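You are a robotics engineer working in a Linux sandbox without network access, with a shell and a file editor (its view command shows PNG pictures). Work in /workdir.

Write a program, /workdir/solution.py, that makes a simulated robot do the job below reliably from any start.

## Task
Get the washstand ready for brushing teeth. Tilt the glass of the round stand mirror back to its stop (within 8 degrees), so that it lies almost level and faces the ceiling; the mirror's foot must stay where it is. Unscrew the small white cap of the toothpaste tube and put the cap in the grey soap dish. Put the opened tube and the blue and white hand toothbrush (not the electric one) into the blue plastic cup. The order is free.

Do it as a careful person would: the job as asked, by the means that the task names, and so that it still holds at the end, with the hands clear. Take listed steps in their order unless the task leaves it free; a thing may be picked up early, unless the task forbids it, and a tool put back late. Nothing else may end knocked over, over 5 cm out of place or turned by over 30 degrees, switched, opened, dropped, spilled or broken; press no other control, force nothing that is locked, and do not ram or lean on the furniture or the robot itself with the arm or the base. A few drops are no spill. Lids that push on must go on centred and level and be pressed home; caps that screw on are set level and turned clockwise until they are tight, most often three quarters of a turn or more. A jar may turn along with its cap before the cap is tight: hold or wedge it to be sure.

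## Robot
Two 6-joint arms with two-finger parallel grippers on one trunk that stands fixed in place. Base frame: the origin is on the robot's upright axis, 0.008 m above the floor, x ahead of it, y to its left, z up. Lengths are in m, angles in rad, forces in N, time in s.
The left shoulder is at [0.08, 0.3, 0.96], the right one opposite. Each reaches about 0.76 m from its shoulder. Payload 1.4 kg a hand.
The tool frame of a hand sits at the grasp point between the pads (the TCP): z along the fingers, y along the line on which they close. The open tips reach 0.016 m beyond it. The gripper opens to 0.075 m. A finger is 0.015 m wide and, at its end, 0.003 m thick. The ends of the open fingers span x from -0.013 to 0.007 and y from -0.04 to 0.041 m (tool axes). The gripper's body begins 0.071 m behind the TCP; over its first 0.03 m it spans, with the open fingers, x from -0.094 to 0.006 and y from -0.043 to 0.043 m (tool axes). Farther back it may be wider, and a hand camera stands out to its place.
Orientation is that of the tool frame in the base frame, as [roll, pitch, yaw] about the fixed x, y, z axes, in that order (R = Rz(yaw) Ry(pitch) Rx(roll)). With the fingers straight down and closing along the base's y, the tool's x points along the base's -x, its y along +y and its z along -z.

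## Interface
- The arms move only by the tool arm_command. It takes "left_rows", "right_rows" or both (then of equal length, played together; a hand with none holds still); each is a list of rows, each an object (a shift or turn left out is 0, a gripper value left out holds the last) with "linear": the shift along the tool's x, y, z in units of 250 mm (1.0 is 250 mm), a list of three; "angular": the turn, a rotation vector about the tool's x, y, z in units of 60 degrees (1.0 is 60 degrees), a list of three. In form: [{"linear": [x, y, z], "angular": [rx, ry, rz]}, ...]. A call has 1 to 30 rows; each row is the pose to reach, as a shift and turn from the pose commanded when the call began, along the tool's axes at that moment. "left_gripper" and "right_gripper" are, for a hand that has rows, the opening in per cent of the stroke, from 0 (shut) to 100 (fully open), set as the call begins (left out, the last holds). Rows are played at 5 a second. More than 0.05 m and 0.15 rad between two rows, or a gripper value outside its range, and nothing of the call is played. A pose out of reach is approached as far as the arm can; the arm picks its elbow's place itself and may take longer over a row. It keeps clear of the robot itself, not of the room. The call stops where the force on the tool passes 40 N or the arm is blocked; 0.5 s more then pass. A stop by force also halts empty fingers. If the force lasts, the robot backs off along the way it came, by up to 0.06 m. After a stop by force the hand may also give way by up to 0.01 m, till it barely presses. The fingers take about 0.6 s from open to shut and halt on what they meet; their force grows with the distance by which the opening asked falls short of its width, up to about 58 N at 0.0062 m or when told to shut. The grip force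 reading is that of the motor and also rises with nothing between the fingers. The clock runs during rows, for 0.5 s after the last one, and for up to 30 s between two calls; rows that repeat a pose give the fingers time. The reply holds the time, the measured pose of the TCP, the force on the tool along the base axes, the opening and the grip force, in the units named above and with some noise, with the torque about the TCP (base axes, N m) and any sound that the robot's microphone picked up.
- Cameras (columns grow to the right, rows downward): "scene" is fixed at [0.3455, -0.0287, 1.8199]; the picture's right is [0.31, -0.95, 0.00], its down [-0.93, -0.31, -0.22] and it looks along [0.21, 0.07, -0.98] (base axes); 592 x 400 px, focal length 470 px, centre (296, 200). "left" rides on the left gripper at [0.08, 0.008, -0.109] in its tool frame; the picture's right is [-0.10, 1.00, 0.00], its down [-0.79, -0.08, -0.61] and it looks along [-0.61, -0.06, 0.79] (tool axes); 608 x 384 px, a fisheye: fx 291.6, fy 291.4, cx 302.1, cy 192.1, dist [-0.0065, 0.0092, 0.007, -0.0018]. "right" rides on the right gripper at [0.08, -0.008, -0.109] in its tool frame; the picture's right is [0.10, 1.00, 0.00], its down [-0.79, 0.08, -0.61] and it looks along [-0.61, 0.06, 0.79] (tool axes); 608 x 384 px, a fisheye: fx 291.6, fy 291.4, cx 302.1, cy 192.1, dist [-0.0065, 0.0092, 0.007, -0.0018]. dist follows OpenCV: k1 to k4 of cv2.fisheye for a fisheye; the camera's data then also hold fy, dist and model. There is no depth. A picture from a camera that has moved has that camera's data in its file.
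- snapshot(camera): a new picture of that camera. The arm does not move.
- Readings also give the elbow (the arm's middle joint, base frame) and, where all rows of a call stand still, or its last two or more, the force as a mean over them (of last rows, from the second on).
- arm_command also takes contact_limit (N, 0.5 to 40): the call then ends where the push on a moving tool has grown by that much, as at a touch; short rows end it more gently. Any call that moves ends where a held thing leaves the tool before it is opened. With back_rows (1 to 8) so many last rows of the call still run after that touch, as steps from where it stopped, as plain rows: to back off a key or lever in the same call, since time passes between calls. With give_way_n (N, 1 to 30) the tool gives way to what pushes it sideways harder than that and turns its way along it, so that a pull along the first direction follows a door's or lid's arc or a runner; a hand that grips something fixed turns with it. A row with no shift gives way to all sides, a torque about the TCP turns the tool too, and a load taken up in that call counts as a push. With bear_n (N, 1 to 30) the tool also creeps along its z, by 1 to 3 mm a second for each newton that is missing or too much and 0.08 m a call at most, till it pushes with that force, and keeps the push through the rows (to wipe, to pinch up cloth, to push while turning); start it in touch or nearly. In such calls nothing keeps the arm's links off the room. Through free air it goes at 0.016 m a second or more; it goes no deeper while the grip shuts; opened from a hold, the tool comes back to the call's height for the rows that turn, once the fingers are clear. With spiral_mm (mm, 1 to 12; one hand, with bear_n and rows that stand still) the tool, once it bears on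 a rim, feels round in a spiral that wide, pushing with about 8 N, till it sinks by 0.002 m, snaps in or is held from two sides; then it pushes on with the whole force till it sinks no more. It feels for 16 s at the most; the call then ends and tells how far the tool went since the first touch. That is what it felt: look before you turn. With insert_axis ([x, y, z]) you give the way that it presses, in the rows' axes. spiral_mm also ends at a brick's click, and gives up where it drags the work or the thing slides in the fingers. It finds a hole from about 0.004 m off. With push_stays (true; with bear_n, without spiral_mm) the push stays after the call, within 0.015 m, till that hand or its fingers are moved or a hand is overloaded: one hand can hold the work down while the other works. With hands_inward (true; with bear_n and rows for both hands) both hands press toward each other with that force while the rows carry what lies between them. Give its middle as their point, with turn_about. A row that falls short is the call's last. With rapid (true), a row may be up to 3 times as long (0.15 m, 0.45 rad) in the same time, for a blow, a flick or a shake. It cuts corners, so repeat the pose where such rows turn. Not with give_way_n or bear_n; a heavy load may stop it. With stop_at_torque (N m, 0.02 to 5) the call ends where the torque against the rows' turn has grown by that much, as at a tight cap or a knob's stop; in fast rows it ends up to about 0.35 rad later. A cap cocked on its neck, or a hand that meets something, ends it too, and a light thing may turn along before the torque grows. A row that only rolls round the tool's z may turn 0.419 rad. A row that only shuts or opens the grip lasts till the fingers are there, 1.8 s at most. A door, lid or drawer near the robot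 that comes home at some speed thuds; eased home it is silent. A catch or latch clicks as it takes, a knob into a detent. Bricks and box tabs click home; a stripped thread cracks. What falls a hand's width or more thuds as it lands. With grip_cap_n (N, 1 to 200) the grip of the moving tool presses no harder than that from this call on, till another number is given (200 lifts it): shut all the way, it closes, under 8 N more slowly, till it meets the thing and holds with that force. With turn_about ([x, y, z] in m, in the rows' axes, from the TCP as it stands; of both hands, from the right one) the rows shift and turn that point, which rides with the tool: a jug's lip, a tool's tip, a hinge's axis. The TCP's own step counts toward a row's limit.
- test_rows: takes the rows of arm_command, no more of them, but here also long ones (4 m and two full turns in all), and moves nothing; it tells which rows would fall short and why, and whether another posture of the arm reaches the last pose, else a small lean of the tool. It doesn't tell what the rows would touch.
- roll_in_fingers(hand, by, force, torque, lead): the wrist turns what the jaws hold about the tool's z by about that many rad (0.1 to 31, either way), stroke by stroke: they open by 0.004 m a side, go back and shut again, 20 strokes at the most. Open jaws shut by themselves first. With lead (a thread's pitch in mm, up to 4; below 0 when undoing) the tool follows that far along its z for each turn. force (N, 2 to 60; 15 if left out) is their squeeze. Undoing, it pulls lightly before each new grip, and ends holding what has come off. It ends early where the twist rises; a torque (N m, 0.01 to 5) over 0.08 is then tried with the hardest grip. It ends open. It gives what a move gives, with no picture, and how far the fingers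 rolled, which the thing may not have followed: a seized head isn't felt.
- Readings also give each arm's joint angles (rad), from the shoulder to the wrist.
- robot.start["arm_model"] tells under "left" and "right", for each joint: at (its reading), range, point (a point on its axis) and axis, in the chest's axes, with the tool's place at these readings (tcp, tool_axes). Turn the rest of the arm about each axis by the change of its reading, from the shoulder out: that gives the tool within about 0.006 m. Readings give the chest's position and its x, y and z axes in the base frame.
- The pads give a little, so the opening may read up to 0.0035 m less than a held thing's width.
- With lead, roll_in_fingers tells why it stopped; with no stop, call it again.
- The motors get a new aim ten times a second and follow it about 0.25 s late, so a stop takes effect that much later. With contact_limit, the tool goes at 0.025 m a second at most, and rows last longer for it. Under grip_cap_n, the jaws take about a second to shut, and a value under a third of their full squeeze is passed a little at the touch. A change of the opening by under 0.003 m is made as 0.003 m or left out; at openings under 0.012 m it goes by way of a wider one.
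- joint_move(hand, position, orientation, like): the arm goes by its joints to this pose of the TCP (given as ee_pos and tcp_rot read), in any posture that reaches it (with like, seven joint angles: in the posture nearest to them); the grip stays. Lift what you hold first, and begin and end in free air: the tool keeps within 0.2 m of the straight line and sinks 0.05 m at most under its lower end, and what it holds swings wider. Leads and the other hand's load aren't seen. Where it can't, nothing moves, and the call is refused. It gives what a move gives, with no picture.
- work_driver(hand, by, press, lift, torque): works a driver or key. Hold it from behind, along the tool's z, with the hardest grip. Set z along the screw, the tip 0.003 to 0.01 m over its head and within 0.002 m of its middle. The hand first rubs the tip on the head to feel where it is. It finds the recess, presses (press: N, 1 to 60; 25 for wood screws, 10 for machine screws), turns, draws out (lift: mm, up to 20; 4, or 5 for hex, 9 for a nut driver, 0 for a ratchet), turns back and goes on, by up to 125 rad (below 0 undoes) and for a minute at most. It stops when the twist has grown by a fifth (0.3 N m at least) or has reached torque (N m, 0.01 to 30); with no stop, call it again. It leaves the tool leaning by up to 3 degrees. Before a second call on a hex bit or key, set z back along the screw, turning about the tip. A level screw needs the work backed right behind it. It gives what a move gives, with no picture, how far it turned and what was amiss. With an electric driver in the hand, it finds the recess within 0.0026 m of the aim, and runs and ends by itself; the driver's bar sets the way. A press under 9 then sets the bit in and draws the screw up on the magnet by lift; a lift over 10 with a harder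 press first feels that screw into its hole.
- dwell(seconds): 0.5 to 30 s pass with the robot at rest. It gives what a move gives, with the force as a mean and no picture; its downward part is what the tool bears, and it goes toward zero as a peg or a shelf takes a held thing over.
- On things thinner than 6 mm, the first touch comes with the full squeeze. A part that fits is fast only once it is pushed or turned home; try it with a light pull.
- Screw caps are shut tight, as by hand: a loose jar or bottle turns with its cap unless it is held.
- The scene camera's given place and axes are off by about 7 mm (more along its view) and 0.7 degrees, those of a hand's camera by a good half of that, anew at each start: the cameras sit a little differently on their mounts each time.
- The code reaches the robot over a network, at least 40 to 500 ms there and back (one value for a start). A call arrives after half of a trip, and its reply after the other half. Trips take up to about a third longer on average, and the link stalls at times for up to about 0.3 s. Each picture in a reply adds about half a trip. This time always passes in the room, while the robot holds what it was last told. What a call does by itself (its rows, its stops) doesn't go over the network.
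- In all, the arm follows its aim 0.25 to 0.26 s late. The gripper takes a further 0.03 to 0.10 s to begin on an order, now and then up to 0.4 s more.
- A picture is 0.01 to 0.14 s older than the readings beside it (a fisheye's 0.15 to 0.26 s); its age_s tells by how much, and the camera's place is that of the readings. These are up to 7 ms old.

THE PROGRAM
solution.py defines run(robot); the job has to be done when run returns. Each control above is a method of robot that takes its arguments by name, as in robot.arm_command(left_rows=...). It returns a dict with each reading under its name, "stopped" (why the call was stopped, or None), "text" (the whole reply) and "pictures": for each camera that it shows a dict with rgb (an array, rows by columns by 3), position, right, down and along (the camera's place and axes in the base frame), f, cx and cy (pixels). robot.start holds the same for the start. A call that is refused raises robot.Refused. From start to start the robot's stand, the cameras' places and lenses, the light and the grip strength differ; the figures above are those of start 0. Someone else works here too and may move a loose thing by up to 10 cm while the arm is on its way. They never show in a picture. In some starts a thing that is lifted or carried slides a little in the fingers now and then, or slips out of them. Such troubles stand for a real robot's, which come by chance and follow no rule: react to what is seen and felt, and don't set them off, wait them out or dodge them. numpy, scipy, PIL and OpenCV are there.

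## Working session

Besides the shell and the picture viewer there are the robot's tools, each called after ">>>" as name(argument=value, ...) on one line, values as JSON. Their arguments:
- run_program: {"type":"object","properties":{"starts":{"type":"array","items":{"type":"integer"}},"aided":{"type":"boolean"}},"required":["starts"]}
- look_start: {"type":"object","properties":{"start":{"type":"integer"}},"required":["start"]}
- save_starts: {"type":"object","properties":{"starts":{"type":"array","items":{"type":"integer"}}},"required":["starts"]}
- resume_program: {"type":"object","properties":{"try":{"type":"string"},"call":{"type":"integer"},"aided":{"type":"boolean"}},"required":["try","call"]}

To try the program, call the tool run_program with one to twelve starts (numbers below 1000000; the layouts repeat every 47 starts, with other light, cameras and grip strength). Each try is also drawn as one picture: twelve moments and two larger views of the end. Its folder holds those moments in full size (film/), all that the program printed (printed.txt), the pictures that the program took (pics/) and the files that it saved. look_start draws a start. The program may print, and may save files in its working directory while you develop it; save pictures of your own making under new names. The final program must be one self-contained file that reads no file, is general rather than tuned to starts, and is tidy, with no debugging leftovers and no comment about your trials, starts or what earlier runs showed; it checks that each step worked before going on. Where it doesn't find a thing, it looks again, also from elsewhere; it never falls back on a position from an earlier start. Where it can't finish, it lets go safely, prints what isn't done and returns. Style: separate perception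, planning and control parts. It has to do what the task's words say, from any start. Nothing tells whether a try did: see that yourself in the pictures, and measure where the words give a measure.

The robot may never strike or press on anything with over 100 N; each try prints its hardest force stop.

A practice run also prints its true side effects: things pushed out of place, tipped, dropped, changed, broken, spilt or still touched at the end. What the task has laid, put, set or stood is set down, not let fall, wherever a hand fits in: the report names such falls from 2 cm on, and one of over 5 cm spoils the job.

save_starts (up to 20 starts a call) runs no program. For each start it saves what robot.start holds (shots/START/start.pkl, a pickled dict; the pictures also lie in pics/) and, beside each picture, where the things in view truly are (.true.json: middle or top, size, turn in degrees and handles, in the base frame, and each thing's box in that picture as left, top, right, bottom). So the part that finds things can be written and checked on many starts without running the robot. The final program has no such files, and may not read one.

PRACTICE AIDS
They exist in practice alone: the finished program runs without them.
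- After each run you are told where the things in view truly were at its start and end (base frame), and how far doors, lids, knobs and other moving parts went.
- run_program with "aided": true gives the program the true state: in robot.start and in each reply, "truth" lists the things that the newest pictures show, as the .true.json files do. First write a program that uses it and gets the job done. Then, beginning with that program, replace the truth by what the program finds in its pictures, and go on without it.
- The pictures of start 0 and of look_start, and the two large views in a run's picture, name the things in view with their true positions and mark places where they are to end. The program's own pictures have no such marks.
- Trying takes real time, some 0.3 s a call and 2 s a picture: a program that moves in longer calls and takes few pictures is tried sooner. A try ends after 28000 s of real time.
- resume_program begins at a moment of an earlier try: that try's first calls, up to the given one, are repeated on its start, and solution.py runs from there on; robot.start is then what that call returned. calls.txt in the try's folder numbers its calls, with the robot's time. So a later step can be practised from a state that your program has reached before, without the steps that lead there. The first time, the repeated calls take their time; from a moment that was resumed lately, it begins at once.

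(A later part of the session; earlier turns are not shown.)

```bash
cd /workdir && cat src/50_planning.py
```

```text
# ======================================================================================
# Planning: grips, poses and paths that the arms can reach without touching anything
# ======================================================================================

REST = {hand: aimed([1, 0, -0.8], EY, [0.38, 0.42 * SIDE[hand], 1.12]) for hand in HANDS}
RAISED = {hand: aimed([0.3, 0, -1], EY, [0.38, 0.3 * SIDE[hand], 0.98]) for hand in HANDS}
SURVEY_ANGLES = np.array([[-0.3, 0.5, 1.2, 1.2, 0.7, 0.8], [0.3, 0.0, 1.9, 0.3, 1.1, 1.6],
                          [0.0, 0.1, 1.8, 0.5, 0.8, 0.9], [-0.3, 0.5, 1.1, 1.2, 1.1, 1.4],
                          [0.4, 0.4, 1.0, 1.2, 1.7, 0.8], [0.6, 0.2, 1.5, 1.0, 2.2, 0.8],
                          [0.5, 0.1, 1.3, 1.2, 1.8, 0.3], [0.3, 0.4, 1.3, 0.7, 1.2, -1.6]])
SURVEY = {"right": arm_chain("right", SURVEY_ANGLES)[0],
          "left": arm_chain("left", SURVEY_ANGLES[::-1] * [-1, 1, 1, 1, -1, -1] + [0, 0, 0, 0, np.pi, 0])[0]}
APPROACH, RELEASE, HOVER = 0.05, 0.016, 0.002
CAP_HOLD = shift([-0.003, 0, TIP_REACH + 0.002]) @ turn(EY, np.pi / 2)
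IMPOSSIBLE = 100


def backed_off(tool, distance=APPROACH):
    return tool @ shift(-distance * EZ)


def lifted(tool, height=APPROACH):
    return shift(np.multiply.outer(height, EZ)) @ tool


def lowest(balls):
    return (balls[..., 2] - balls[..., 3]).min(-1)


def straight_path(start, goal):
    part = np.linspace(0, 1, 200)
    change = difference(goal, start)
    return make_pose(turn(change[3:], part)[:, :3, :3] @ start[:3, :3], place(start) + part[:, None] * change[:3])


def joint_path(hand, start, goal, bulges=np.zeros(12), count=400):
    """Tool poses on a line in joint space that bulges out in its first and its second half."""
    part = np.linspace(0, 1, count)[:, None]
    first, last = arm_angles(hand, start)[0], arm_angles(hand, goal)[0]
    early, late = bulges[..., None, :6], bulges[..., None, 6:]
    return arm_chain(hand, first + part * (last - first) + 4 * part * (1 - part) * (early + part * (late - early)))[0]


def side_grip(along, tilt, roll, camera_side, depth):
    """A tool pose in the frame of a long thing, with the fingers closing across it.

    The hand's camera is toward the thing's far end where camera_side is above 0, else toward
    its origin. A tilt above 0 leans the hand toward its camera's side. The thing's axis passes
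    the pads `depth` beyond the TCP.
    """
    along, depth = np.asarray(along)[..., None], np.asarray(depth)[..., None]
    upright = aimed(-EZ, np.where(np.asarray(camera_side)[..., None] > 0, -EY, EY))
    return shift(along * EX) @ turn(EX, roll) @ upright @ turn(EY, -tilt) @ shift(-PAD_MIDDLE * EX - depth * EZ)


def flat_grip(along, tilt, edge, camera_side):
    """A side grip on the tube's two flat faces, from one of its edges."""
    return side_grip(along, tilt, np.where(edge > 0, np.pi / 2, -np.pi / 2), camera_side, 0)


def upright_grip(along, tilt, quarter):
    """A side grip, from one of four sides, with which the tube can be stood on its crimp."""
    return side_grip(along, tilt, np.round(quarter) * np.pi / 2, -1, 0.003)


def centred(hold):
    """A long thing's pose in the tool's frame once the closing fingers have centred and aligned it."""
    along = -place(hold) @ axis(hold, 0)
    pinched = apply(hold, along * EX)[0]
    return nudge(np.r_[-pinched * EY, np.cross(axis(hold, 0), unit(axis(hold, 0) * (EX + EZ)))], pinched) @ hold


def cap_grip(roll):
    """A tool pose in the tube's frame that holds the cap from its top."""
    return shift(CAP_SEAT * EX) @ turn(EX, roll) @ inverse(CAP_HOLD)


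def rating(*margins):
    """One score for several margins, each scaled so that 0 is the least and 1 is ample."""
    margins = np.array(np.broadcast_arrays(*margins))
    return (np.sqrt(np.clip(margins, 0, 1)) + 10 * np.minimum(margins, 0)).sum(0) - IMPOSSIBLE * (margins < 0).any(0)


def best_plan(score, ranges, what, count=2000):
    low, high = np.transpose(ranges)
    for seed in range(3):
        choice, value = maximise(score, low, high, count, seed=seed)
        if value > -IMPOSSIBLE / 2:
            return choice
    raise StepFailed(f"no way was found {what}")


class Planner:
    """Plans for the arms as they stand and the washstand as it was last seen; moves nothing."""

    def __init__(self, calibration, arms, washstand):
        self.calibration, self.arms, self.washstand = calibration, arms, washstand

    def reach(self, hand, *tools):
        """The margin to the arm's full stretch and its joints' limits, both as read and in truth."""
        margins = []
        for tool in tools:
            for q, slack in (arm_angles(hand, tool), self.calibration.angles(hand, tool)):
                margins += [(slack - 0.012) / 0.03, np.minimum(q - JOINT_LOW, JOINT_HIGH - q).min(-1) / 0.2]
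        return np.min(margins, 0)

    def _with_load(self, hand, tool):
        arm = self.arms[hand]
        balls = arm_balls(hand, tool, arm.width)
        if arm.load is None:
            return balls
        return np.concatenate([balls, moved_balls(tool @ arm.hold, SHAPES[arm.load])], -2)

    def _other_arm(self, hand):
        return self._with_load(OTHER[hand], self.arms[OTHER[hand]].tool)

    def _room_for(self, hand, balls):
        return np.minimum(self.washstand.clearance(balls), gap(balls, self._other_arm(hand)))

    def _fall_risk(self, points):
        """How likely, from 0 to 1, a thing that falls from there is to roll off the counter or out of reach."""
        inside = np.minimum(look_up(self.washstand.edge_distances, points), FARTHEST_PICK - points[..., 0])
        return 1 / (1 + np.exp(inside / (0.03 + 0.3 * np.abs(points[..., 2] - self.washstand.counter))))

    def route(self, hand, goal):
        """A free path to the goal; a load stays low and above the counter."""
        arm = self.arms[hand]
        count = 30
        at_ends = self._room_for(hand, self._with_load(hand, np.array([arm.goal, goal])))
        steps = np.arange(count)
        needed = np.minimum(0.012, np.minimum(at_ends[0] + 0.001 * steps, at_ends[1] + 0.001 * steps[::-1]) - 0.003)
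        wanted = np.minimum(0.04, np.minimum(at_ends[0] + 0.006 * steps, at_ends[1] + 0.006 * steps[::-1]))

        def score(bulges):
            tools = joint_path(hand, arm.goal, goal, bulges, count)
            room = (self._room_for(hand, self._with_load(hand, tools)) - needed) / (wanted - needed)
            reach = self.reach(hand, tools)
            value = 3 * rating(room.min(1), 10 * (reach.min(1) - np.minimum(0, reach[:, [0, -1]].min(1))) + 1)
            if arm.load:
                load = apply(tools @ arm.hold, MIDDLES[arm.load])[..., 0, :]
                value -= 30 * (self._fall_risk(load[:, 1:]) * np.linalg.norm(np.diff(load, axis=1), axis=-1)).sum(1)
                value -= 4 * (load[..., 2].max(1) - load[:, [0, -1], 2].max(1))
            return value - 0.5 * np.linalg.norm(bulges, axis=1)

        low, high = np.full(12, -0.6), np.full(12, 0.6)
        for size in (0.3, 1, 2):
            bulges, value = maximise(score, size * low, size * high, count=200, start=np.zeros(12))
            if value > -IMPOSSIBLE / 2:
                return joint_path(hand, arm.goal, goal, bulges)
        raise StepFailed(f"no free path was found for the {hand} hand")

    def lookout(self, hand, points, other_tools=(), shunned=None):
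        """A tool pose from which the hand's camera has the points in plain view.

        It leaves the other hand room for other_tools and, if a place is to be shunned, looks from elsewhere.
        """
        other, target = OTHER[hand], points.mean(0)
        arm = self.arms[other]
        other_arm = np.vstack([arm_balls(other, tool, arm.width) for tool in other_tools or [arm.tool]])
        taken = np.vstack([self._with_load(other, tool) for tool in [*other_tools, arm.tool]])
        watched = [name for name in self.washstand.poses
                   if np.linalg.norm((self.washstand.middle(name) - target)[:2]) < 0.03]
        screens = np.vstack([other_arm[other_arm[:, 3] > 0.008], self.washstand.screens(watched)])

        def cameras(azimuth, elevation, distance, roll, pan):
            sight = -np.cos(elevation)[:, None] * heading(azimuth) - np.sin(elevation)[:, None] * EZ
            camera = aimed(sight, EZ, target - distance[:, None] * sight)
            return camera @ turn(EZ, roll) @ turn(EY, pan) @ turn(EX, -18 * DEG)

        def score(trials):
            camera = cameras(*trials.T)
            tool = camera @ inverse(self.calibration.mount(hand))
            reach = self.reach(hand, tool)
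            room, sight = np.full((2, len(trials)), -0.1)
            hopeful = np.argsort(-reach)[:200]
            balls = self._with_load(hand, tool[hopeful])
            room[hopeful] = np.minimum(self.washstand.clearance(balls), gap(balls, taken)) - 0.03
            sight[hopeful] = np.minimum(sight_gap(place(camera[hopeful])[:, None], points, screens), 0.015).mean(1)
            _, elevation, distance, _, pan = trials.T
            value = rating(reach, room / 0.03) + 100 * sight - 8 * distance - pan**2 - (elevation - 0.8)**2
            if shunned is not None:
                value += 12 * np.minimum(np.linalg.norm(place(camera) - shunned, axis=1), 0.15)
            return value

        ranges = [(np.pi / 2, 1.5 * np.pi), (20 * DEG, 80 * DEG), (0.27, 0.6), (-2, 2), (-0.4, 0.4)]
        choice = best_plan(score, ranges, f"for the {hand} hand's camera to look", count=4000)
        return cameras(*choice[:, None])[0] @ inverse(self.calibration.mount(hand))

    def pick(self, hand, name, grips, width):
        """The tool pose that takes a lying thing, with the fingertips just above what it lies on.

        grips holds the ranges of along, tilt and camera_side, as side_grip takes them.
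        """
        washstand, pose = self.washstand, self.washstand.poses[name]
        level = pose @ turn(EX, np.arctan2(-pose[2, 1], pose[2, 2]))

        def tools(along, tilt, camera_side, roll, askew):
            grip = turn(EZ, askew) @ side_grip(0, tilt, roll, camera_side, 0.004)
            tool = level @ shift(np.multiply.outer(along, EX)) @ grip
            ground = washstand.counter + DISH_FLOOR * washstand.over_dish(place(tool))
            tips = np.minimum(lowest(finger_balls(tool, 0.01)), lowest(finger_balls(tool, width)) + 0.002)
            return lifted(tool, np.maximum(ground - tips, 0))

        def score(trials):
            along, tilt, _, roll, askew = trials.T
            tool = tools(*trials.T)
            way = np.array([tool, lifted(tool, APPROACH / 2), lifted(tool)])
            _, off_centre, depth = place(inverse(tool) @ pose @ shift(np.outer(along, EX))).T
            overlap = TIP_REACH - depth - np.abs(off_centre * np.tan(roll))
            value = rating(self.reach(hand, *way), self._room_for(hand, limb_balls(hand, way)).min(0) / 0.02,
                           washstand.clearance(finger_balls(way, width), ("counter", name)).min(0) / 0.01 + 0.1,
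                           (overlap - 0.002) / 0.002)
            return value - 8 * np.hypot(roll, 0.1) - 0.5 * tilt**2 - (0 if name == "cap" else 12 * askew**2)

        ranges = grips + [(-50 * DEG, 50 * DEG), (-np.pi, np.pi) if name == "cap" else (-0.4, 0.4)]
        return tools(*best_plan(score, ranges, f"for the {hand} hand to pick up the {name}", count=4000))

    def aside(self, hand, spot):
        """A pose near the present one in which a loaded hand leaves the spot to the other hand."""
        arm = self.arms[hand]
        column = np.c_[spot + np.outer(np.linspace(0, 0.2, 5), EZ - 0.5 * EX), np.zeros(5)]

        def tools(trials):
            return shift(place(arm.goal) + trials[:, :3]) @ turn(EZ, trials[:, 3]) @ shift(-place(arm.goal)) @ arm.goal

        def score(trials):
            tool = tools(trials)
            balls = self._with_load(hand, tool)
            value = rating(self.reach(hand, tool), (self._room_for(hand, balls) - 0.01) / 0.02)
            value -= 5 * self._fall_risk(apply(tool @ arm.hold, MIDDLES[arm.load])[:, 0])
            return value + 20 * np.minimum(gap(balls, column), 0.11) - np.linalg.norm(trials * [3, 3, 9, 0.4], axis=1)

        ranges = [(-0.1, 0.1), (-0.3, 0.3), (-0.03, 0.08), (-1, 1)]
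        return tools(best_plan(score, ranges, f"for the {hand} hand to make room")[None])[0]

    def meeting(self, holder, grip, ranges, width, twist=0.0):
        """Where to hold a load so that the other hand can take it by grip(*choice), and that grip.

        With a twist, the load points upward and the other hand can turn that far about its axis.
        """
        taker, arm = OTHER[holder], self.arms[holder]
        middle = MIDDLES[arm.load]
        turns = turn(EX, np.linspace(0, twist, 4 if twist else 1))

        def poses(x, y, height, yaw, pitch, roll):
            spot = np.stack([x, y, self.washstand.counter + height], -1)
            return shift(spot) @ turn(EZ, yaw) @ turn(EY, pitch) @ turn(EX, roll) @ shift(-middle)

        def score(trials):
            pose = poses(*trials.T[:6])
            holding = pose @ inverse(arm.hold)
            taking = [pose @ turned @ grip(*trials.T[6:]) for turned in turns]
            holding = np.array([holding, backed_off(holding)])
            taking = np.array(taking + [backed_off(taking[0]), backed_off(taking[-1])])
            margins = np.full((5, len(trials)), -5.0)
            margins[0], margins[1] = self.reach(holder, *holding), self.reach(taker, *taking)
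            hopeful = np.argsort(-np.minimum(margins[:2], 0).sum(0))[:400]
            first = arm_balls(holder, holding[:, hopeful], arm.width + 0.02)
            second = arm_balls(taker, taking[:, hopeful], width)
            margins[2, hopeful] = (np.minimum(gap(first[0], second).min(0), gap(first[1], second[0])) - 0.005) / 0.015
            margins[3, hopeful] = (self.washstand.clearance(first).min(0) - 0.015) / 0.025
            margins[4, hopeful] = (self.washstand.clearance(second).min(0) - 0.015) / 0.025
            ends = moved_balls(pose, SHAPES[arm.load][[0, -1]])
            margins[3] = np.minimum(margins[3], (self.washstand.clearance(ends) - 0.02) / 0.02)
            risk = self._fall_risk(apply(pose, [middle, 2 * middle] if twist else middle)).mean(1)
            return rating(*margins) - 3 * trials[:, 2] - 5 * risk

        pitches = (-1.2, -0.3 if twist else 1.2)
        where = [(0.4, 0.65), (-0.15, 0.15), (0.05, 0.25), (-np.pi, np.pi), pitches, (-np.pi, np.pi)]
        choice = best_plan(score, where + ranges, f"to bring the {arm.load} to the {taker} hand", count=30000)
        return poses(*choice[:6]) @ inverse(arm.hold), grip(*choice[6:])

    def mirror_stroke(self, press):
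        """Tool poses that push the glass to its stop with the fingertips and then `press` farther."""
        pivot = self.washstand.poses["mirror"] @ shift(MIRROR_PIVOT * EZ)
        tilts = np.r_[np.full(30, self.washstand.mirror_tilt), np.linspace(self.washstand.mirror_tilt, MIRROR_STOP, 80),
                      np.full(10, MIRROR_STOP)]
        off_glass = GLASS_THICKNESS / 2 + np.r_[np.linspace(0.04, 0, 30), np.zeros(80), np.linspace(0, -press, 10)]

        def tools(lean, yaw, radius, rows):
            tips = pivot @ turn(EY, tilts[rows, None]) @ shift(-off_glass[rows, None, None] * EX + radius[:, None] * EZ)
            attitude = pivot @ turn(EZ, yaw) @ turn(EY, -lean) @ aimed(-EZ, EY)
            return make_pose(attitude[:, :3, :3], place(tips)) @ shift([-0.005, 0, -TIP_REACH])

        def score(trials):
            lean, yaw, radius = trials.T
            value = rating(self.reach("left", *tools(lean, yaw, radius, [0, 30, 70, -1])))
            return value - (lean - 45 * DEG)**2 - yaw**2 + 20 * radius

        choice = best_plan(score, [(35 * DEG, 55 * DEG), (-0.5, 0.5), (0.035, 0.05)], "to reach the mirror")
        return tools(*choice[:, None], slice(None))[:, 0]

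    def _set_down(self, hand, centre, spread, merit, what):
        """The tool pose that rests the load near the centre and level with it; merit rates the load's pose."""
        arm = self.arms[hand]
        middle = apply(arm.hold, MIDDLES[arm.load])[0]
        touching = np.vstack([moved_balls(arm.hold, SHAPES[arm.load]), finger_balls(np.eye(4), arm.width + RELEASE)])

        def tools(x, y, yaw, lean, roll):
            tool = shift(centre + np.stack([x, y, 0 * x], -1)) @ turn(EZ, yaw) @ turn(EY, -lean) @ aimed(-EZ, EY)
            tool = tool @ turn(EZ, roll) @ shift(-middle)
            return lifted(tool, centre[2] - lowest(moved_balls(tool, touching)))

        def score(trials):
            tool = tools(*trials.T)
            way = np.array([tool, lifted(tool)])
            room = np.minimum(self._room_for(hand, limb_balls(hand, way)).min(0),
                              self.washstand.clearance(moved_balls(tool, touching), ["counter"]))
            value = rating(self.reach(hand, *way), (room - 0.003) / 0.015) + merit(tool @ arm.hold)
            return value - trials[:, 3]**2 - 100 * (apply(tool, middle)[:, 0, 2] - centre[2])

        ranges = [(-spread, spread)] * 2 + [(-2, 2), (0, 55 * DEG), (-2.2, 2.2)]
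        return tools(*best_plan(score, ranges, what, count=3000)[:, None])[0]

    def lay_in_dish(self, hand):
        dish = self.washstand.poses["dish"]

        def merit(cap):
            return rating((-dish_outline_distance(place(inverse(dish) @ cap)[:, :2]) - 0.018) / 0.025)

        return self._set_down(hand, place(dish) + (DISH_FLOOR + HOVER) * EZ, 0.045, merit, "to reach the dish")

    def lay_on_counter(self, hand):
        """Prefers a bare spot ahead of the robot and the far end to the right, which suits the right hand."""
        centre, shape = np.array([0.55, 0, self.washstand.counter + HOVER]), SHAPES[self.arms[hand].load]

        def merit(load):
            free = look_up(self.washstand.free_distances, apply(load, shape[:, :3])).min(1)
            distance = np.linalg.norm(place(load) - centre, axis=1)
            return 2 * rating((free - 0.015) / 0.03) - 1.5 * load[:, 1, 0] - 8 * distance

        return self._set_down(hand, centre, 0.25, merit, "to lay the load down")

    def cup_tilts(self, hand, along):
        """The range of tilts of a side grip with which the hand can best stand a thing in the cup."""
        tilts, cup = np.linspace(-0.8, 0.1, 19), place(self.washstand.poses["cup"])
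        tools = standing(cup + CUP_FLOOR * EZ, EZ, ROUND)[:, None] @ side_grip(along, tilts, 0, -1, 0.005)
        margins = self.reach(hand, tools, lifted(tools, CUP_HEIGHT + 0.02), backed_off(tools)).max(0)
        good = tilts[margins >= min(margins.max() - 0.3, 0.8)]
        return good.min(), good.max()

    def stand_in_cup(self, hand):
        """The poses that the load is to have shortly before the cup, above it and in it, relative to the cup's place.

        The load is stood close to the wall, where it stays upright and leaves room for the next one.
        """
        arm, cup = self.arms[hand], shift(place(self.washstand.poses["cup"]))
        shape = SHAPES[arm.load]

        def loads(foot_x, foot_y, rim_x, rim_y, yaw):
            foot = np.stack([foot_x, foot_y, 0 * yaw], -1)
            load = standing(foot, np.stack([rim_x, rim_y, 0 * yaw + CUP_HEIGHT], -1) - foot, yaw)
            load = lifted(load, CUP_FLOOR + 2 * HOVER - lowest(moved_balls(load, shape)))
            way_in = [load @ shift(out * EX) for out in np.linspace(CUP_HEIGHT + 0.02, 0, 5)]
            return np.array([shift([-0.06, 0.04, 0]) @ way_in[0], *way_in])

        def score(trials):
            poses = cup @ loads(*trials.T)
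            before, above, within = poses[[0, 1, -1]] @ inverse(arm.hold)
            way, balls = np.array([before, above, within, backed_off(within)]), moved_balls(poses, shape)
            from_wall = cup_wall_gap(balls - np.r_[place(cup), 0]).min(0)
            from_others = self.washstand.clearance(balls, ("counter", "cup")).min(0)
            room = self._room_for(hand, arm_balls(hand, way, arm.width + RELEASE)).min(0)
            value = rating(self.reach(hand, *way), (from_wall - 0.001) / 0.005, (from_others + 0.002) / 0.012,
                           (room - 0.002) / 0.012)
            outward = (unit(trials[:, 2:4]) * (trials[:, :2] + trials[:, 2:4])).sum(1)
            return value + 100 * np.minimum(from_others, 0.012) + (70 if arm.load == "tube" else 20) * outward

        ranges = [(-0.02, 0.02)] * 2 + [(-0.028, 0.028)] * 2 + [(-np.pi, np.pi)]
        return loads(*best_plan(score, ranges, f"to stand the {arm.load} in the cup", count=4000))[[0, 1, -1]]
```

```bash
cd /workdir && cat src/60_control.py
```

```text
# ======================================================================================
# Control: makes the soft arms go where the plans say
# ======================================================================================

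def read_tool(reply, hand):
    return make_pose(Rotation.from_euler("xyz", reply[f"{hand}_tcp_rot"]).as_matrix(), reply[f"{hand}_ee_pos"])


class Arm:
    """The state of one arm. Each joint trails its command, on the side that it last came from.

    load names what the hand holds and hold is its pose in the tool's frame. While the hand is
    in a tight spot, way_out is the pose to which it can go back in a straight line.
    """

    FRICTION_LAG = np.array([0.005, 0.011, 0.0065, 0.0055, 0.0065, 0.005])
    GEAR_PLAY = np.array([0.0023, 0.0008, 0.0003, 0.0003, 0.0007, 0.0007])

    def __init__(self, hand, calibration, reply):
        self.hand, self.calibration = hand, calibration
        self.update(reply)
        self.commanded = self.read_pose
        self.sense, self.lag, self.trim = np.zeros(6), self.FRICTION_LAG, np.zeros(6)
        self.goal_q = self.q
        self.load = self.hold = self.way_out = None

    def update(self, reply):
        self.read_pose = read_tool(reply, self.hand)
        self.width, self.read_angles = reply[f"{self.hand}_gripper_width"], reply[f"{self.hand}_joint angles"]

    def angles_at(self, read_pose):
        return arm_angles(self.hand, read_pose)[0] - self.sense * self.GEAR_PLAY

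    @property
    def q(self):
        return self.angles_at(self.read_pose)

    @property
    def tool(self):
        return self.calibration.tool(self.hand, self.q)

    @property
    def goal(self):
        return self.calibration.tool(self.hand, self.goal_q)

    def command_for(self, q):
        """The pose to command next so that the joints come to rest at q."""
        self.sense = np.clip(self.sense + (q - self.goal_q) / 0.001, -1, 1)
        kept = np.exp(-np.abs(q - self.goal_q).max() / 0.3)
        self.lag, self.trim = self.FRICTION_LAG + kept * (self.lag - self.FRICTION_LAG), kept * self.trim
        self.goal_q = q
        return arm_chain(self.hand, q + self.sense * self.lag + self.trim)[0]

    def corrected_command(self):
        """The pose to command next so that the joints make up for what they missed."""
        miss = self.goal_q - self.q
        miss[np.abs(miss) < 0.0015] = 0
        self.trim = np.clip(self.trim + miss / 2, -0.025, 0.025)
        self.lag = np.clip(self.lag + self.sense * miss / 2, 0, 0.025)
        self.sense = np.where(miss == 0, self.sense, np.sign(miss))
        return self.command_for(self.goal_q)

    def row(self, pose):
        step = inverse(self.commanded) @ pose
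        return {"linear": (place(step) / 0.25).tolist(),
                "angular": (Rotation.from_matrix(step[:3, :3]).as_rotvec() / (60 * DEG)).tolist()}


def paced(path, speed):
    """Poses along a finely sampled path, one for each row, with a gentle start and end."""
    steps = np.array([difference(b, a) for a, b in zip(path, path[1:])]).reshape(-1, 2, 3)
    limits = [0.2 * speed, min(0.11, 1.2 * speed)]
    progress = np.r_[0, np.cumsum((np.linalg.norm(steps, axis=-1) / limits).max(1))]
    count = int(progress[-1]) + 3
    pace = np.minimum(1, np.minimum(np.arange(count) + 1, count - np.arange(count)) / 3)
    while pace.sum() < progress[-1]:
        pace = np.insert(pace, len(pace) // 2, 1)
    picks = np.searchsorted(progress, np.cumsum(pace) / pace.sum() * progress[-1])
    return path[np.r_[np.minimum(picks[:-1], len(path) - 1), -1]]


class Driver:
    """Moves the arms and the fingers and takes the pictures."""

    FAST, CARRY, SLOW, CREEP = 0.18, 0.1, 0.035, 0.02
    ROWS_PER_CALL = 30

    def __init__(self, robot):
        self.robot = robot
        views = {camera: View(camera, picture) for camera, picture in robot.start["pictures"].items()}
        self.calibration = Calibration({hand: read_tool(robot.start, hand) for hand in HANDS}, views)
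        self.arms = {hand: Arm(hand, self.calibration, robot.start) for hand in HANDS}

    def _call(self, control, **arguments):
        try:
            reply = getattr(self.robot, control)(**arguments)
        except self.robot.Refused as refusal:
            raise StepFailed(f"{control} was refused: {refusal}") from refusal
        for hand, arm in self.arms.items():
            if f"{hand}_ee_pos" in reply:
                arm.update(reply)
        return reply

    def look(self, camera):
        view = View(camera, self._call("snapshot", camera=camera)["pictures"][camera])
        view.postures = {hand: (arm.q, arm.width) for hand, arm in self.arms.items()}
        self.calibration.locate(view)
        return view

    def wait(self, seconds):
        self._call("dwell", seconds=seconds)

    def _relax(self, hand):
        """Commands the pose that the arm has, after a call that left the commanded one unknown."""
        arm = self.arms[hand]
        arm.goal_q, arm.commanded, arm.trim = arm.q, arm.read_pose, np.zeros(6)
        with contextlib.suppress(StepFailed):
            self._call("joint_move", hand=hand, position=place(arm.commanded).tolist(), like=list(arm.read_angles),
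                       orientation=Rotation.from_matrix(arm.commanded[:3, :3]).as_euler("xyz").tolist())

    def _play(self, commands, **options):
        length = max(map(len, commands.values()))
        commands = {hand: poses + poses[-1:] * (length - len(poses)) for hand, poses in commands.items()}
        for first in range(0, length, self.ROWS_PER_CALL):
            part = {hand: poses[first:first + self.ROWS_PER_CALL] for hand, poses in commands.items()}
            rows = {f"{hand}_rows": [self.arms[hand].row(pose) for pose in poses] for hand, poses in part.items()}
            try:
                reply = self._call("arm_command", **rows, **options)
                if reply["stopped"] or "out of reach" in reply["text"]:
                    raise StepFailed(f"a move ended early: {reply['stopped'] or 'out of reach'}")
            except StepFailed:
                for hand in part:
                    self._relax(hand)
                raise
            for hand, poses in part.items():
                self.arms[hand].commanded = poses[-1]

    def follow(self, paths, speed):
        """Takes each hand along its finely sampled path of true tool poses."""
        commands = {}
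        for hand, path in paths.items():
            angles, _ = self.calibration.angles(hand, paced(path, speed))
            commands[hand] = [self.arms[hand].command_for(q) for q in angles]
        self._play(commands)

    def straight(self, hand, goal, speed=SLOW):
        self.follow({hand: straight_path(self.arms[hand].goal, goal)}, speed)

    def settle(self, hand, tolerance):
        """Corrects the command until the TCP is at its goal; gives the distance that remains."""
        arm = self.arms[hand]
        for _ in range(5):
            miss = difference(arm.goal, arm.tool)
            if np.linalg.norm(miss[:3]) < tolerance and np.linalg.norm(miss[3:]) < 1.5 * DEG:
                break
            self._play({hand: [arm.corrected_command()] * 2})
        return np.linalg.norm(place(arm.goal) - place(arm.tool))

    def open(self, hand, width=STROKE):
        self._play({hand: [self.arms[hand].commanded] * 3}, **{f"{hand}_gripper": min(100.0, 100 * width / STROKE)})

    def grip(self, hand, force):
        """Shuts the fingers with that force and gives the width of what they hold."""
        arm = self.arms[hand]
        self._play({hand: [arm.commanded] * 7}, grip_cap_n=force, **{f"{hand}_gripper": 0})
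        for _ in range(6):
            before = arm.width
            self.wait(0.6)
            if abs(arm.width - before) < 0.00025:
                break
        return arm.width
```

```bash
cd /workdir && cat src/70_job.py
```

```text
# ======================================================================================
# The job: its steps, each of which checks its effect and can be taken up again
# ======================================================================================

# How a thing is held: the fingers' opening before, their force, and the widths that they may then have.
Grasp = collections.namedtuple("Grasp", "opening force widths")
GRASPS = {"tube": Grasp(0.045, 20, (0.012, 0.028)), "flat tube": Grasp(0.04, 25, (0.004, 0.016)),
          "brush": Grasp(0.035, 20, (0.004, 0.02)), "cap": Grasp(0.036, 20, (0.013, 0.023)),
          "tight cap": Grasp(0.038, 200, (0.013, 0.021))}
EMPTY_WIDTH = 0.003
# Ranges of where along a thing the right hand takes it, and of how the left hand takes the brush by its handle.
HELD_AT = {"tube": (0.12, 0.125), "brush": (0.115, 0.125), "cap": (CAP_LENGTH / 2, CAP_LENGTH / 2)}
BY_THE_HANDLE = [(0.04, 0.05), (0.3, 0.9), (-1, 1)]
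TOUCH = 0.003
TWIST, MOST_STROKES, TEST_PULL = 2.2, 12, 0.012
Goal = collections.namedtuple("Goal", "what step done needs_open_tube")
ATTEMPTS = 9
SETBACKS = (StepFailed, ValueError, cv2.error)  # the last two come of pictures that show nothing usable


def displacement(name, one, other):
    """How far any part of a thing that can be carried is apart in two poses."""
    points = SHAPES[name][:, :3]
    return np.linalg.norm(apply(one, points) - apply(other, points), axis=1).max()


class Job:
    def __init__(self, robot):
        self.driver = Driver(robot)
        self.calibration, self.arms = self.driver.calibration, self.driver.arms
        self.washstand = self.finder = self.planner = None
        self.doubted, self.missed_at = set(), {}

    # ---------------------------------------------------------------------------- moving

    def go(self, hand, goal):
        if np.abs(self.arms[hand].goal - goal).max() > 0.002:
            speed = Driver.CARRY if self.arms[hand].load else Driver.FAST
            self.driver.follow({hand: self.planner.route(hand, goal)}, speed)
        self.check_loads()

    def swing_both(self, goals):
        self.driver.follow({hand: joint_path(hand, self.arms[hand].goal, goals[hand]) for hand in HANDS}, Driver.FAST)

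    def enter(self, hand, way_out, goal):
        """Goes straight into a tight spot, correcting its course shortly before and at the goal."""
        self.arms[hand].way_out = way_out
        self.driver.straight(hand, way_out)
        for pose, most_miss in ((shift(0.012 * unit(place(way_out) - place(goal))) @ goal, 0.007), (goal, 0.01)):
            self.driver.straight(hand, pose)
            if self.driver.settle(hand, 0.0015) > most_miss:
                raise StepFailed(f"something is in the way of the {hand} hand")

    def leave(self, hand):
        arm = self.arms[hand]
        if arm.way_out is not None:
            way_out, arm.way_out = arm.way_out, None
            self.driver.straight(hand, way_out)

    def make_room(self, hand, spot):
        self.go(hand, self.planner.aside(hand, spot) if self.arms[hand].load else REST[hand])

    def grip(self, hand, kind):
        low, high = GRASPS[kind].widths
        if not low < self.driver.grip(hand, GRASPS[kind].force) < high:
            raise StepFailed(f"the {hand} hand did not get hold of the {kind}")

    def release(self, hand):
        arm = self.arms[hand]
        if arm.load:
            self.doubted.add(arm.load)
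            self.washstand.poses[arm.load], arm.load = arm.tool @ arm.hold, None
        self.driver.open(hand, arm.width + RELEASE)

    def check_loads(self):
        lost = [arm for arm in self.arms.values() if arm.load and arm.width < EMPTY_WIDTH]
        names = [arm.load for arm in lost]
        for arm in lost:
            self.washstand.fallen[arm.load], arm.load = apply(arm.tool @ arm.hold, MIDDLES[arm.load])[0], None
        if lost:
            raise StepFailed(f"slipped out of the fingers: {', '.join(names)}")

    def withdraw(self):
        """Gets both hands out of tight spots, and the empty ones out of the way."""
        for arm in sorted(self.arms.values(), key=lambda arm: arm.load is not None):
            with contextlib.suppress(StepFailed):
                if arm.load is None and arm.width < 0.025:
                    self.release(arm.hand)
                self.leave(arm.hand)
        for hand in HANDS + HANDS:
            with contextlib.suppress(StepFailed):
                if self.arms[hand].load is None:
                    self.go(hand, REST[hand])

    # --------------------------------------------------------------------------- looking

    def look(self, hand):
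        """Pictures from all cameras, that of this hand first."""
        views = [self.driver.look(camera) for camera in (hand, OTHER[hand], "scene")]
        self.check_loads()
        return views

    def watch(self, hand, points, other_tools=(), shunned=None):
        """Points the hand's camera at the points, if the hand is free and can get there."""
        if self.arms[hand].load is None:
            try:
                goal = self.planner.lookout(hand, np.atleast_2d(points), other_tools, shunned)
            except StepFailed:
                goal = REST[hand]
            self.go(hand, goal)

    def survey(self):
        """Looks over the counter from many sides, to calibrate the robot and to find the things."""
        self.driver.follow({hand: straight_path(self.arms[hand].goal, RAISED[hand]) for hand in HANDS}, Driver.CARRY)
        self.swing_both(REST)
        scene, views = self.driver.look("scene"), []
        for poses in zip(*(SURVEY[hand] for hand in HANDS)):
            self.swing_both(dict(zip(HANDS, poses)))
            views += [self.driver.look(hand) for hand in HANDS]
        self.swing_both(REST)
        unused = [view for view in views if not self.calibration.add_view(scene, view)]
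        for view in unused:
            self.calibration.add_view(scene, view)
        for hand in HANDS:
            if self.calibration.view_count(hand) < 4:
                raise StepFailed(f"the {hand} arm could not be calibrated")
            self.calibration.add_fingertips([view for view in views if view.camera == hand])
        for view in [scene] + views:
            self.calibration.locate(view)
        self.washstand = map_counter(scene, self.calibration.counter)
        self.finder = Finder(self.washstand, self.arms, scene)
        self.planner = Planner(self.calibration, self.arms, self.washstand)
        for name in PATCHES:
            self.finder.on_counter(name, [scene] + views)

    def sight(self, name, views):
        """Updates a resting thing's pose from the pictures; tells whether it was seen."""
        washstand, finder = self.washstand, self.finder
        if name == "cap":
            finder.on_counter("dish", views)
            return finder.cap_in_dish(views) or (None if washstand.dish_holds(name) else finder.cap_on_counter(views))
        fit = None if washstand.cup_holds(name) else finder.on_counter(name, views)
        if fit is None and (washstand.cup_holds(name) or name in washstand.fallen):
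            return finder.on_counter("cup", views) and finder.in_cup(name, views)
        return fit

    def search(self, name):
        """Looks for a thing where it was last and then all over the counter."""
        washstand = self.washstand
        last = washstand.middle(name) if name in washstand.poses else washstand.fallen.get(name)
        spots = ([] if last is None else [last[:2], last[:2]]) + [(0.6, y) for y in (0, -0.25, 0.25)]
        for count, spot in enumerate(spots):
            spot = np.r_[spot, washstand.counter + 0.03]
            for hand, arm in self.arms.items():
                with contextlib.suppress(StepFailed):
                    if arm.load:
                        self.make_room(hand, spot)
                    self.watch(hand, spot, shunned=place(arm.tool @ self.calibration.mount(hand)))
            if self.sight(name, self.look("right")):
                return
            if count > 0 and washstand.poses.pop(name, None) is not None and name in SHAPES:
                washstand.fallen[name] = last
        raise StepFailed(f"the {name} was not found")

    def know(self, *names):
        for name in names:
            if name not in self.washstand.poses or name in self.doubted:
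                self.search(name)
                self.doubted.discard(name)
                self.withdraw()

    def confirm(self, name, views):
        """Gives the small motion from a thing's known pose to where the first view has it; fails if it has gone.

        If it seemed gone from this very place before and a search then found it there, the search is believed.
        """
        before, middle = self.washstand.poses[name], self.washstand.middle(name)
        fit = self.sight(name, views)
        if fit:
            change = apply(fit.as_seen, MIDDLES[name])[0] - middle
            yaw = difference(fit.pose, before)[5] if name in ("tube", "brush", "mirror") else 0.0
            if np.linalg.norm(change) < 0.015 and abs(yaw) < 10 * DEG:
                return nudge(np.r_[change, 0, 0, yaw], middle)
        if np.linalg.norm(self.missed_at.pop(name, np.inf) - middle) < 0.006:
            self.washstand.poses[name] = before
            return np.eye(4)
        self.missed_at[name] = middle
        self.doubted.add(name)
        raise StepFailed(f"the {name} was not seen at its place")

    def track(self, holder, views):
        """Updates the hand's hold from the pictures; gives how far its load has slid."""
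        arm = self.arms[holder]
        before = arm.hold
        if not self.finder.in_hand(holder, views):
            raise StepFailed(f"the {arm.load} was not seen in the {holder} hand")
        return displacement(arm.load, before, arm.hold)

    # -------------------------------------------------------------------------- handling

    def pick_up(self, hand, name, tool):
        arm = self.arms[hand]
        points = apply(self.washstand.poses[name], np.outer([0.4, 0.8, 1.2], MIDDLES[name]))
        self.watch(OTHER[hand], points, [tool, lifted(tool)])
        self.driver.open(hand, GRASPS[name].opening)
        self.go(hand, lifted(tool))
        tool = self.confirm(name, self.look(hand)) @ tool
        self.doubted.add(name)
        self.enter(hand, lifted(tool), tool)
        self.driver.straight(hand, lifted(tool, -TOUCH), Driver.CREEP)
        self.grip(hand, name)
        arm.load, arm.hold = name, centred(inverse(arm.tool) @ self.washstand.poses.pop(name))
        self.leave(hand)
        views = self.look(hand)
        if name != "cap" and not self.finder.in_hand(hand, views) and self.sight(name, views):
            self.set_down(hand, tool)
            raise StepFailed(f"the {name} did not come along")
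        self.washstand.fallen.pop(name, None)

    def set_down(self, hand, tool):
        """Lowers the load to the tool pose, or until it rests on something, and lets go."""
        with contextlib.suppress(StepFailed):
            self.enter(hand, lifted(tool), tool)
        self.release(hand)
        self.leave(hand)

    def lay_down(self, hand):
        tool = self.planner.lay_on_counter(hand)
        self.go(hand, lifted(tool))
        self.set_down(hand, tool)
        self.withdraw()

    @contextlib.contextmanager
    def or_lay_down(self, hand):
        """If no plan is found for a load as it is held, lays it down, so that it can be taken anew."""
        try:
            yield
        except StepFailed:
            self.lay_down(hand)
            raise

    def pick_up_somehow(self, name, ways):
        """Picks a thing up in the first of the ways (a hand and its grips) that can be planned; gives that hand."""
        for hand, grips in ways:
            if self.arms[hand].load is None:
                try:
                    tool = self.planner.pick(hand, name, grips, GRASPS[name].opening)
                except StepFailed:
                    continue
                self.pick_up(hand, name, tool)
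                return hand
        return None

    def fetch(self, name, ways):
        """Picks a thing up in one of the ways. If it lies badly for all of them, lays it anew for the next attempt."""
        self.know(name)
        if self.pick_up_somehow(name, ways):
            return
        for hand in HANDS:
            self.free_hand(hand)
        middle = MIDDLES[name][0]
        other_ways = [(hand, [(low * middle, high * middle), (-0.44, 1.05), (-1, 1)])
                      for low, high in ((1.0, 1.3), (0.3, 1.7)) for hand in HANDS]
        hand = self.pick_up_somehow(name, other_ways)
        if hand is None:
            self.doubted.add(name)
            raise StepFailed(f"no hand can get at the {name}")
        self.go(OTHER[hand], REST[OTHER[hand]])
        self.lay_down(hand)
        raise StepFailed(f"the {name} had to be laid anew")

    def meet(self, holder, kind, grip, ranges, twist=0.0):
        """Brings the other hand's open fingers round the holder's load; gives their grip on it."""
        taker, arm = OTHER[holder], self.arms[holder]
        self.go(taker, REST[taker])
        with self.or_lay_down(holder):
            holding, taking = self.planner.meeting(holder, grip, ranges, GRASPS[kind].opening, twist)
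        self.go(holder, holding)
        self.driver.settle(holder, 0.002)
        self.driver.open(taker, GRASPS[kind].opening)
        self.go(taker, backed_off(arm.tool @ arm.hold @ taking))
        if self.track(holder, self.look(taker)) > 0.012:
            raise StepFailed(f"the {arm.load} has slid in the {holder} hand")
        goal = arm.tool @ arm.hold @ taking
        self.enter(taker, backed_off(goal), goal)
        return taking

    def hand_over(self, giver, kind, grip, ranges):
        giving, taking = self.arms[giver], self.arms[OTHER[giver]]
        self.meet(giver, kind, grip, ranges)
        self.grip(taking.hand, kind)
        taking.hold = centred(inverse(taking.tool) @ giving.tool @ giving.hold)
        taking.load, taking.way_out = giving.load, None
        giving.load, giving.way_out = None, backed_off(giving.goal)
        self.release(giver)
        self.leave(giver)
        self.finder.in_hand(taking.hand, self.look(taking.hand))

    def free_hand(self, hand, but=None):
        if self.arms[hand].load not in (None, but):
            self.lay_down(hand)

    # ----------------------------------------------------------------------------- steps

    def tilt_mirror(self):
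        washstand, arm = self.washstand, self.arms["left"]
        self.know("mirror")
        stroke = self.planner.mirror_stroke(0.002)
        self.driver.open("left", 0.02)
        self.go("left", stroke[0])
        stroke = self.confirm("mirror", self.look("left")) @ stroke
        self.driver.straight("left", stroke[0])
        try:
            self.driver.follow({"left": stroke}, Driver.CREEP)
            self.driver.settle("left", 0.003)
        finally:
            arm.way_out = shift([-0.03, 0, 0.05]) @ arm.goal
        self.leave("left")
        self.watch("left", apply(washstand.poses["mirror"], MIRROR_PIVOT * EZ))
        if not self.finder.mirror_tilt(self.look("left")):
            raise StepFailed("the mirror's glass was not seen")
        self.go("left", REST["left"])

    def unscrew_cap(self):
        left, right = self.arms["left"], self.arms["right"]
        if left.load != "tube":
            if right.load != "tube":
                self.fetch("tube", [("right", [HELD_AT["tube"], (0.35, 0.9), (1, 1)])])
            self.hand_over("right", "flat tube", flat_grip, [(0.06, 0.07), (-0.2, 0.5), (-1, 1), (-1, 1)])
        grip = self.meet("left", "tight cap", cap_grip, [(-np.pi, np.pi)], TWIST)
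        turns = turn(EX, np.linspace(0, TWIST, 200))
        for _ in range(MOST_STROKES):
            self.track("left", self.look("right"))
            stroke = left.tool @ left.hold @ turns @ grip
            self.driver.straight("right", stroke[0])
            self.driver.settle("right", 0.0015)
            self.grip("right", "tight cap")
            self.driver.follow({"right": stroke}, Driver.FAST)
            right.way_out = backed_off(stroke[-1], 0.03)
            if self.cap_comes_off():
                self.washstand.capped, right.load, right.hold = False, "cap", CAP_HOLD
                self.leave("right")
                return
            self.driver.straight("right", stroke[-1])
            self.driver.open("right", GRASPS["tight cap"].opening)
            self.driver.follow({"right": stroke[::-1]}, Driver.FAST)
            right.way_out = backed_off(stroke[0])

    def cap_comes_off(self):
        """Pulls lightly at the cap: the soft arms part only if it is free."""
        left, right = self.arms["left"], self.arms["right"]
        before = inverse(left.tool @ left.hold) @ right.tool
        self.driver.straight("right", backed_off(right.goal, TEST_PULL), Driver.CREEP)
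        travel = place(inverse(left.tool @ left.hold) @ right.tool)[0] - place(before)[0]
        self.check_loads()
        return travel > 0.6 * TEST_PULL

    def put_cap_in_dish(self):
        self.free_hand("right", but="cap")
        if self.arms["right"].load is None:
            self.know("dish", "cap")
            if self.cap_is_in_dish():
                return
            self.make_room("left", self.washstand.middle("cap"))
            self.fetch("cap", [("right", [HELD_AT["cap"], (0, 0.9), (1, 1)])])
        self.know("dish")
        self.make_room("left", self.washstand.middle("dish"))
        tool = self.planner.lay_in_dish("right")
        self.go("right", lifted(tool))
        tool = self.confirm("dish", self.look("right")) @ tool
        self.enter("right", lifted(tool), tool)
        self.release("right")
        self.leave("right")
        self.know("cap")

    def take_upright(self, name):
        """Gets a long thing into the right hand so that its lower end can be stood in the cup.

        The thin neck of the brush is gripped much better in the air than on the counter.
        """
        left, right = self.arms["left"], self.arms["right"]
        tilts = self.planner.cup_tilts("right", HELD_AT[name][0])
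        if name not in (left.load, right.load):
            directly = ("right", [HELD_AT[name], tilts, (-1, -1)])
            self.fetch(name, [("left", BY_THE_HANDLE), directly] if name == "brush" else [directly])
        if left.load == name:
            self.hand_over("left", name, upright_grip, [HELD_AT[name], tilts, (-0.5, 3.5)])
        self.go("left", REST["left"])

    def put_in_cup(self, name):
        right = self.arms["right"]
        for hand in HANDS:
            self.free_hand(hand, but=name)
        self.know("cup")
        if all(arm.load is None for arm in self.arms.values()):
            self.know(name)
            if self.is_in_cup(name):
                return
        self.take_upright(name)
        with self.or_lay_down("right"):
            loads = self.planner.stand_in_cup("right")
        cup = shift(place(self.washstand.poses["cup"]))
        tools = cup @ loads @ inverse(right.hold)
        self.watch("left", apply(cup, np.outer([0.03, 0.1, 0.2], EZ)), [*tools, backed_off(tools[-1])])
        for stage in range(2):
            self.go("right", tools[stage])
            cup, views = shift(place(self.washstand.poses["cup"])), self.look("left")
            cup = self.confirm("cup", views) @ cup
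            if self.track("right", views) > 0.012:
                raise StepFailed(f"the {name} has slid in the right hand")
            tools = cup @ loads @ inverse(right.hold)
        _, above, within = tools
        self.enter("right", above, within)
        self.confirm("cup", self.look("left"))
        right.way_out = backed_off(within)
        self.release("right")
        self.leave("right")
        self.go("right", REST["right"])
        self.review()

    def review(self):
        """Looks whether all that has been put away is where it was put."""
        views = self.look("left")
        for name in [name for name in SHAPES if self.washstand.cup_holds(name)] + ["cap"] * self.cap_is_in_dish():
            self.doubted.add(name)
            if self.sight(name, views):
                self.doubted.discard(name)

    # ------------------------------------------------------------------------- the whole

    def mirror_is_tilted(self):
        return self.washstand.mirror_tilt > MIRROR_STOP - 5 * DEG

    def cap_is_in_dish(self):
        return "cap" not in self.doubted and self.washstand.dish_holds("cap")

    def is_in_cup(self, name):
        return name not in self.doubted and self.washstand.cup_holds(name)

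    def recover(self):
        """After a setback: lets things come to rest, withdraws and finds out how the loads are held now."""
        with contextlib.suppress(StepFailed):
            self.driver.wait(2.0)
            self.check_loads()
        self.withdraw()
        for hand, arm in self.arms.items():
            with contextlib.suppress(*SETBACKS):
                if arm.load in PATCHES and not self.finder.in_hand(hand, self.look(hand)):
                    self.watch(OTHER[hand], apply(arm.tool @ arm.hold, MIDDLES[arm.load]))
                    if not self.finder.in_hand(hand, self.look(hand)):
                        self.withdraw()
                        self.free_hand(hand)

    def attempt(self, step, done):
        for _ in range(ATTEMPTS):
            if done():
                break
            try:
                step()
            except SETBACKS as failure:
                print(f"Setback: {failure}")
                if self.planner:
                    self.recover()
        return done()

    def do(self):
        """Does the job and gives what is not done. What a later step has put in doubt is taken up again."""
        if not self.attempt(self.survey, lambda: self.planner is not None):
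            return ["anything: the washstand could not be surveyed"]
        goals = [
            Goal("tilting the mirror's glass back", self.tilt_mirror, self.mirror_is_tilted, False),
            Goal("unscrewing the cap", self.unscrew_cap, lambda: not self.washstand.capped, False),
            Goal("putting the cap in the soap dish", self.put_cap_in_dish, self.cap_is_in_dish, True),
            *(Goal(f"putting the {name} in the cup", functools.partial(self.put_in_cup, name),
                   functools.partial(self.is_in_cup, name), name == "tube") for name in ("tube", "brush")),
        ]
        reached = [goal for goal in goals if not (goal.needs_open_tube and self.washstand.capped)
                   and self.attempt(goal.step, goal.done)]
        if len(reached) < len(goals):
            self.doubted.update(self.washstand.poses)
        for goal in reached:
            self.attempt(goal.step, goal.done)
        for hand, arm in self.arms.items():
            self.attempt(lambda: self.lay_down(hand), lambda: arm.load is None)
        self.withdraw()
        return [goal.what for goal in goals if not goal.done()]


def run(robot):
    undone = Job(robot).do()
    print("Not done: " + "; ".join(undone) if undone else "The washstand is ready.")
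```

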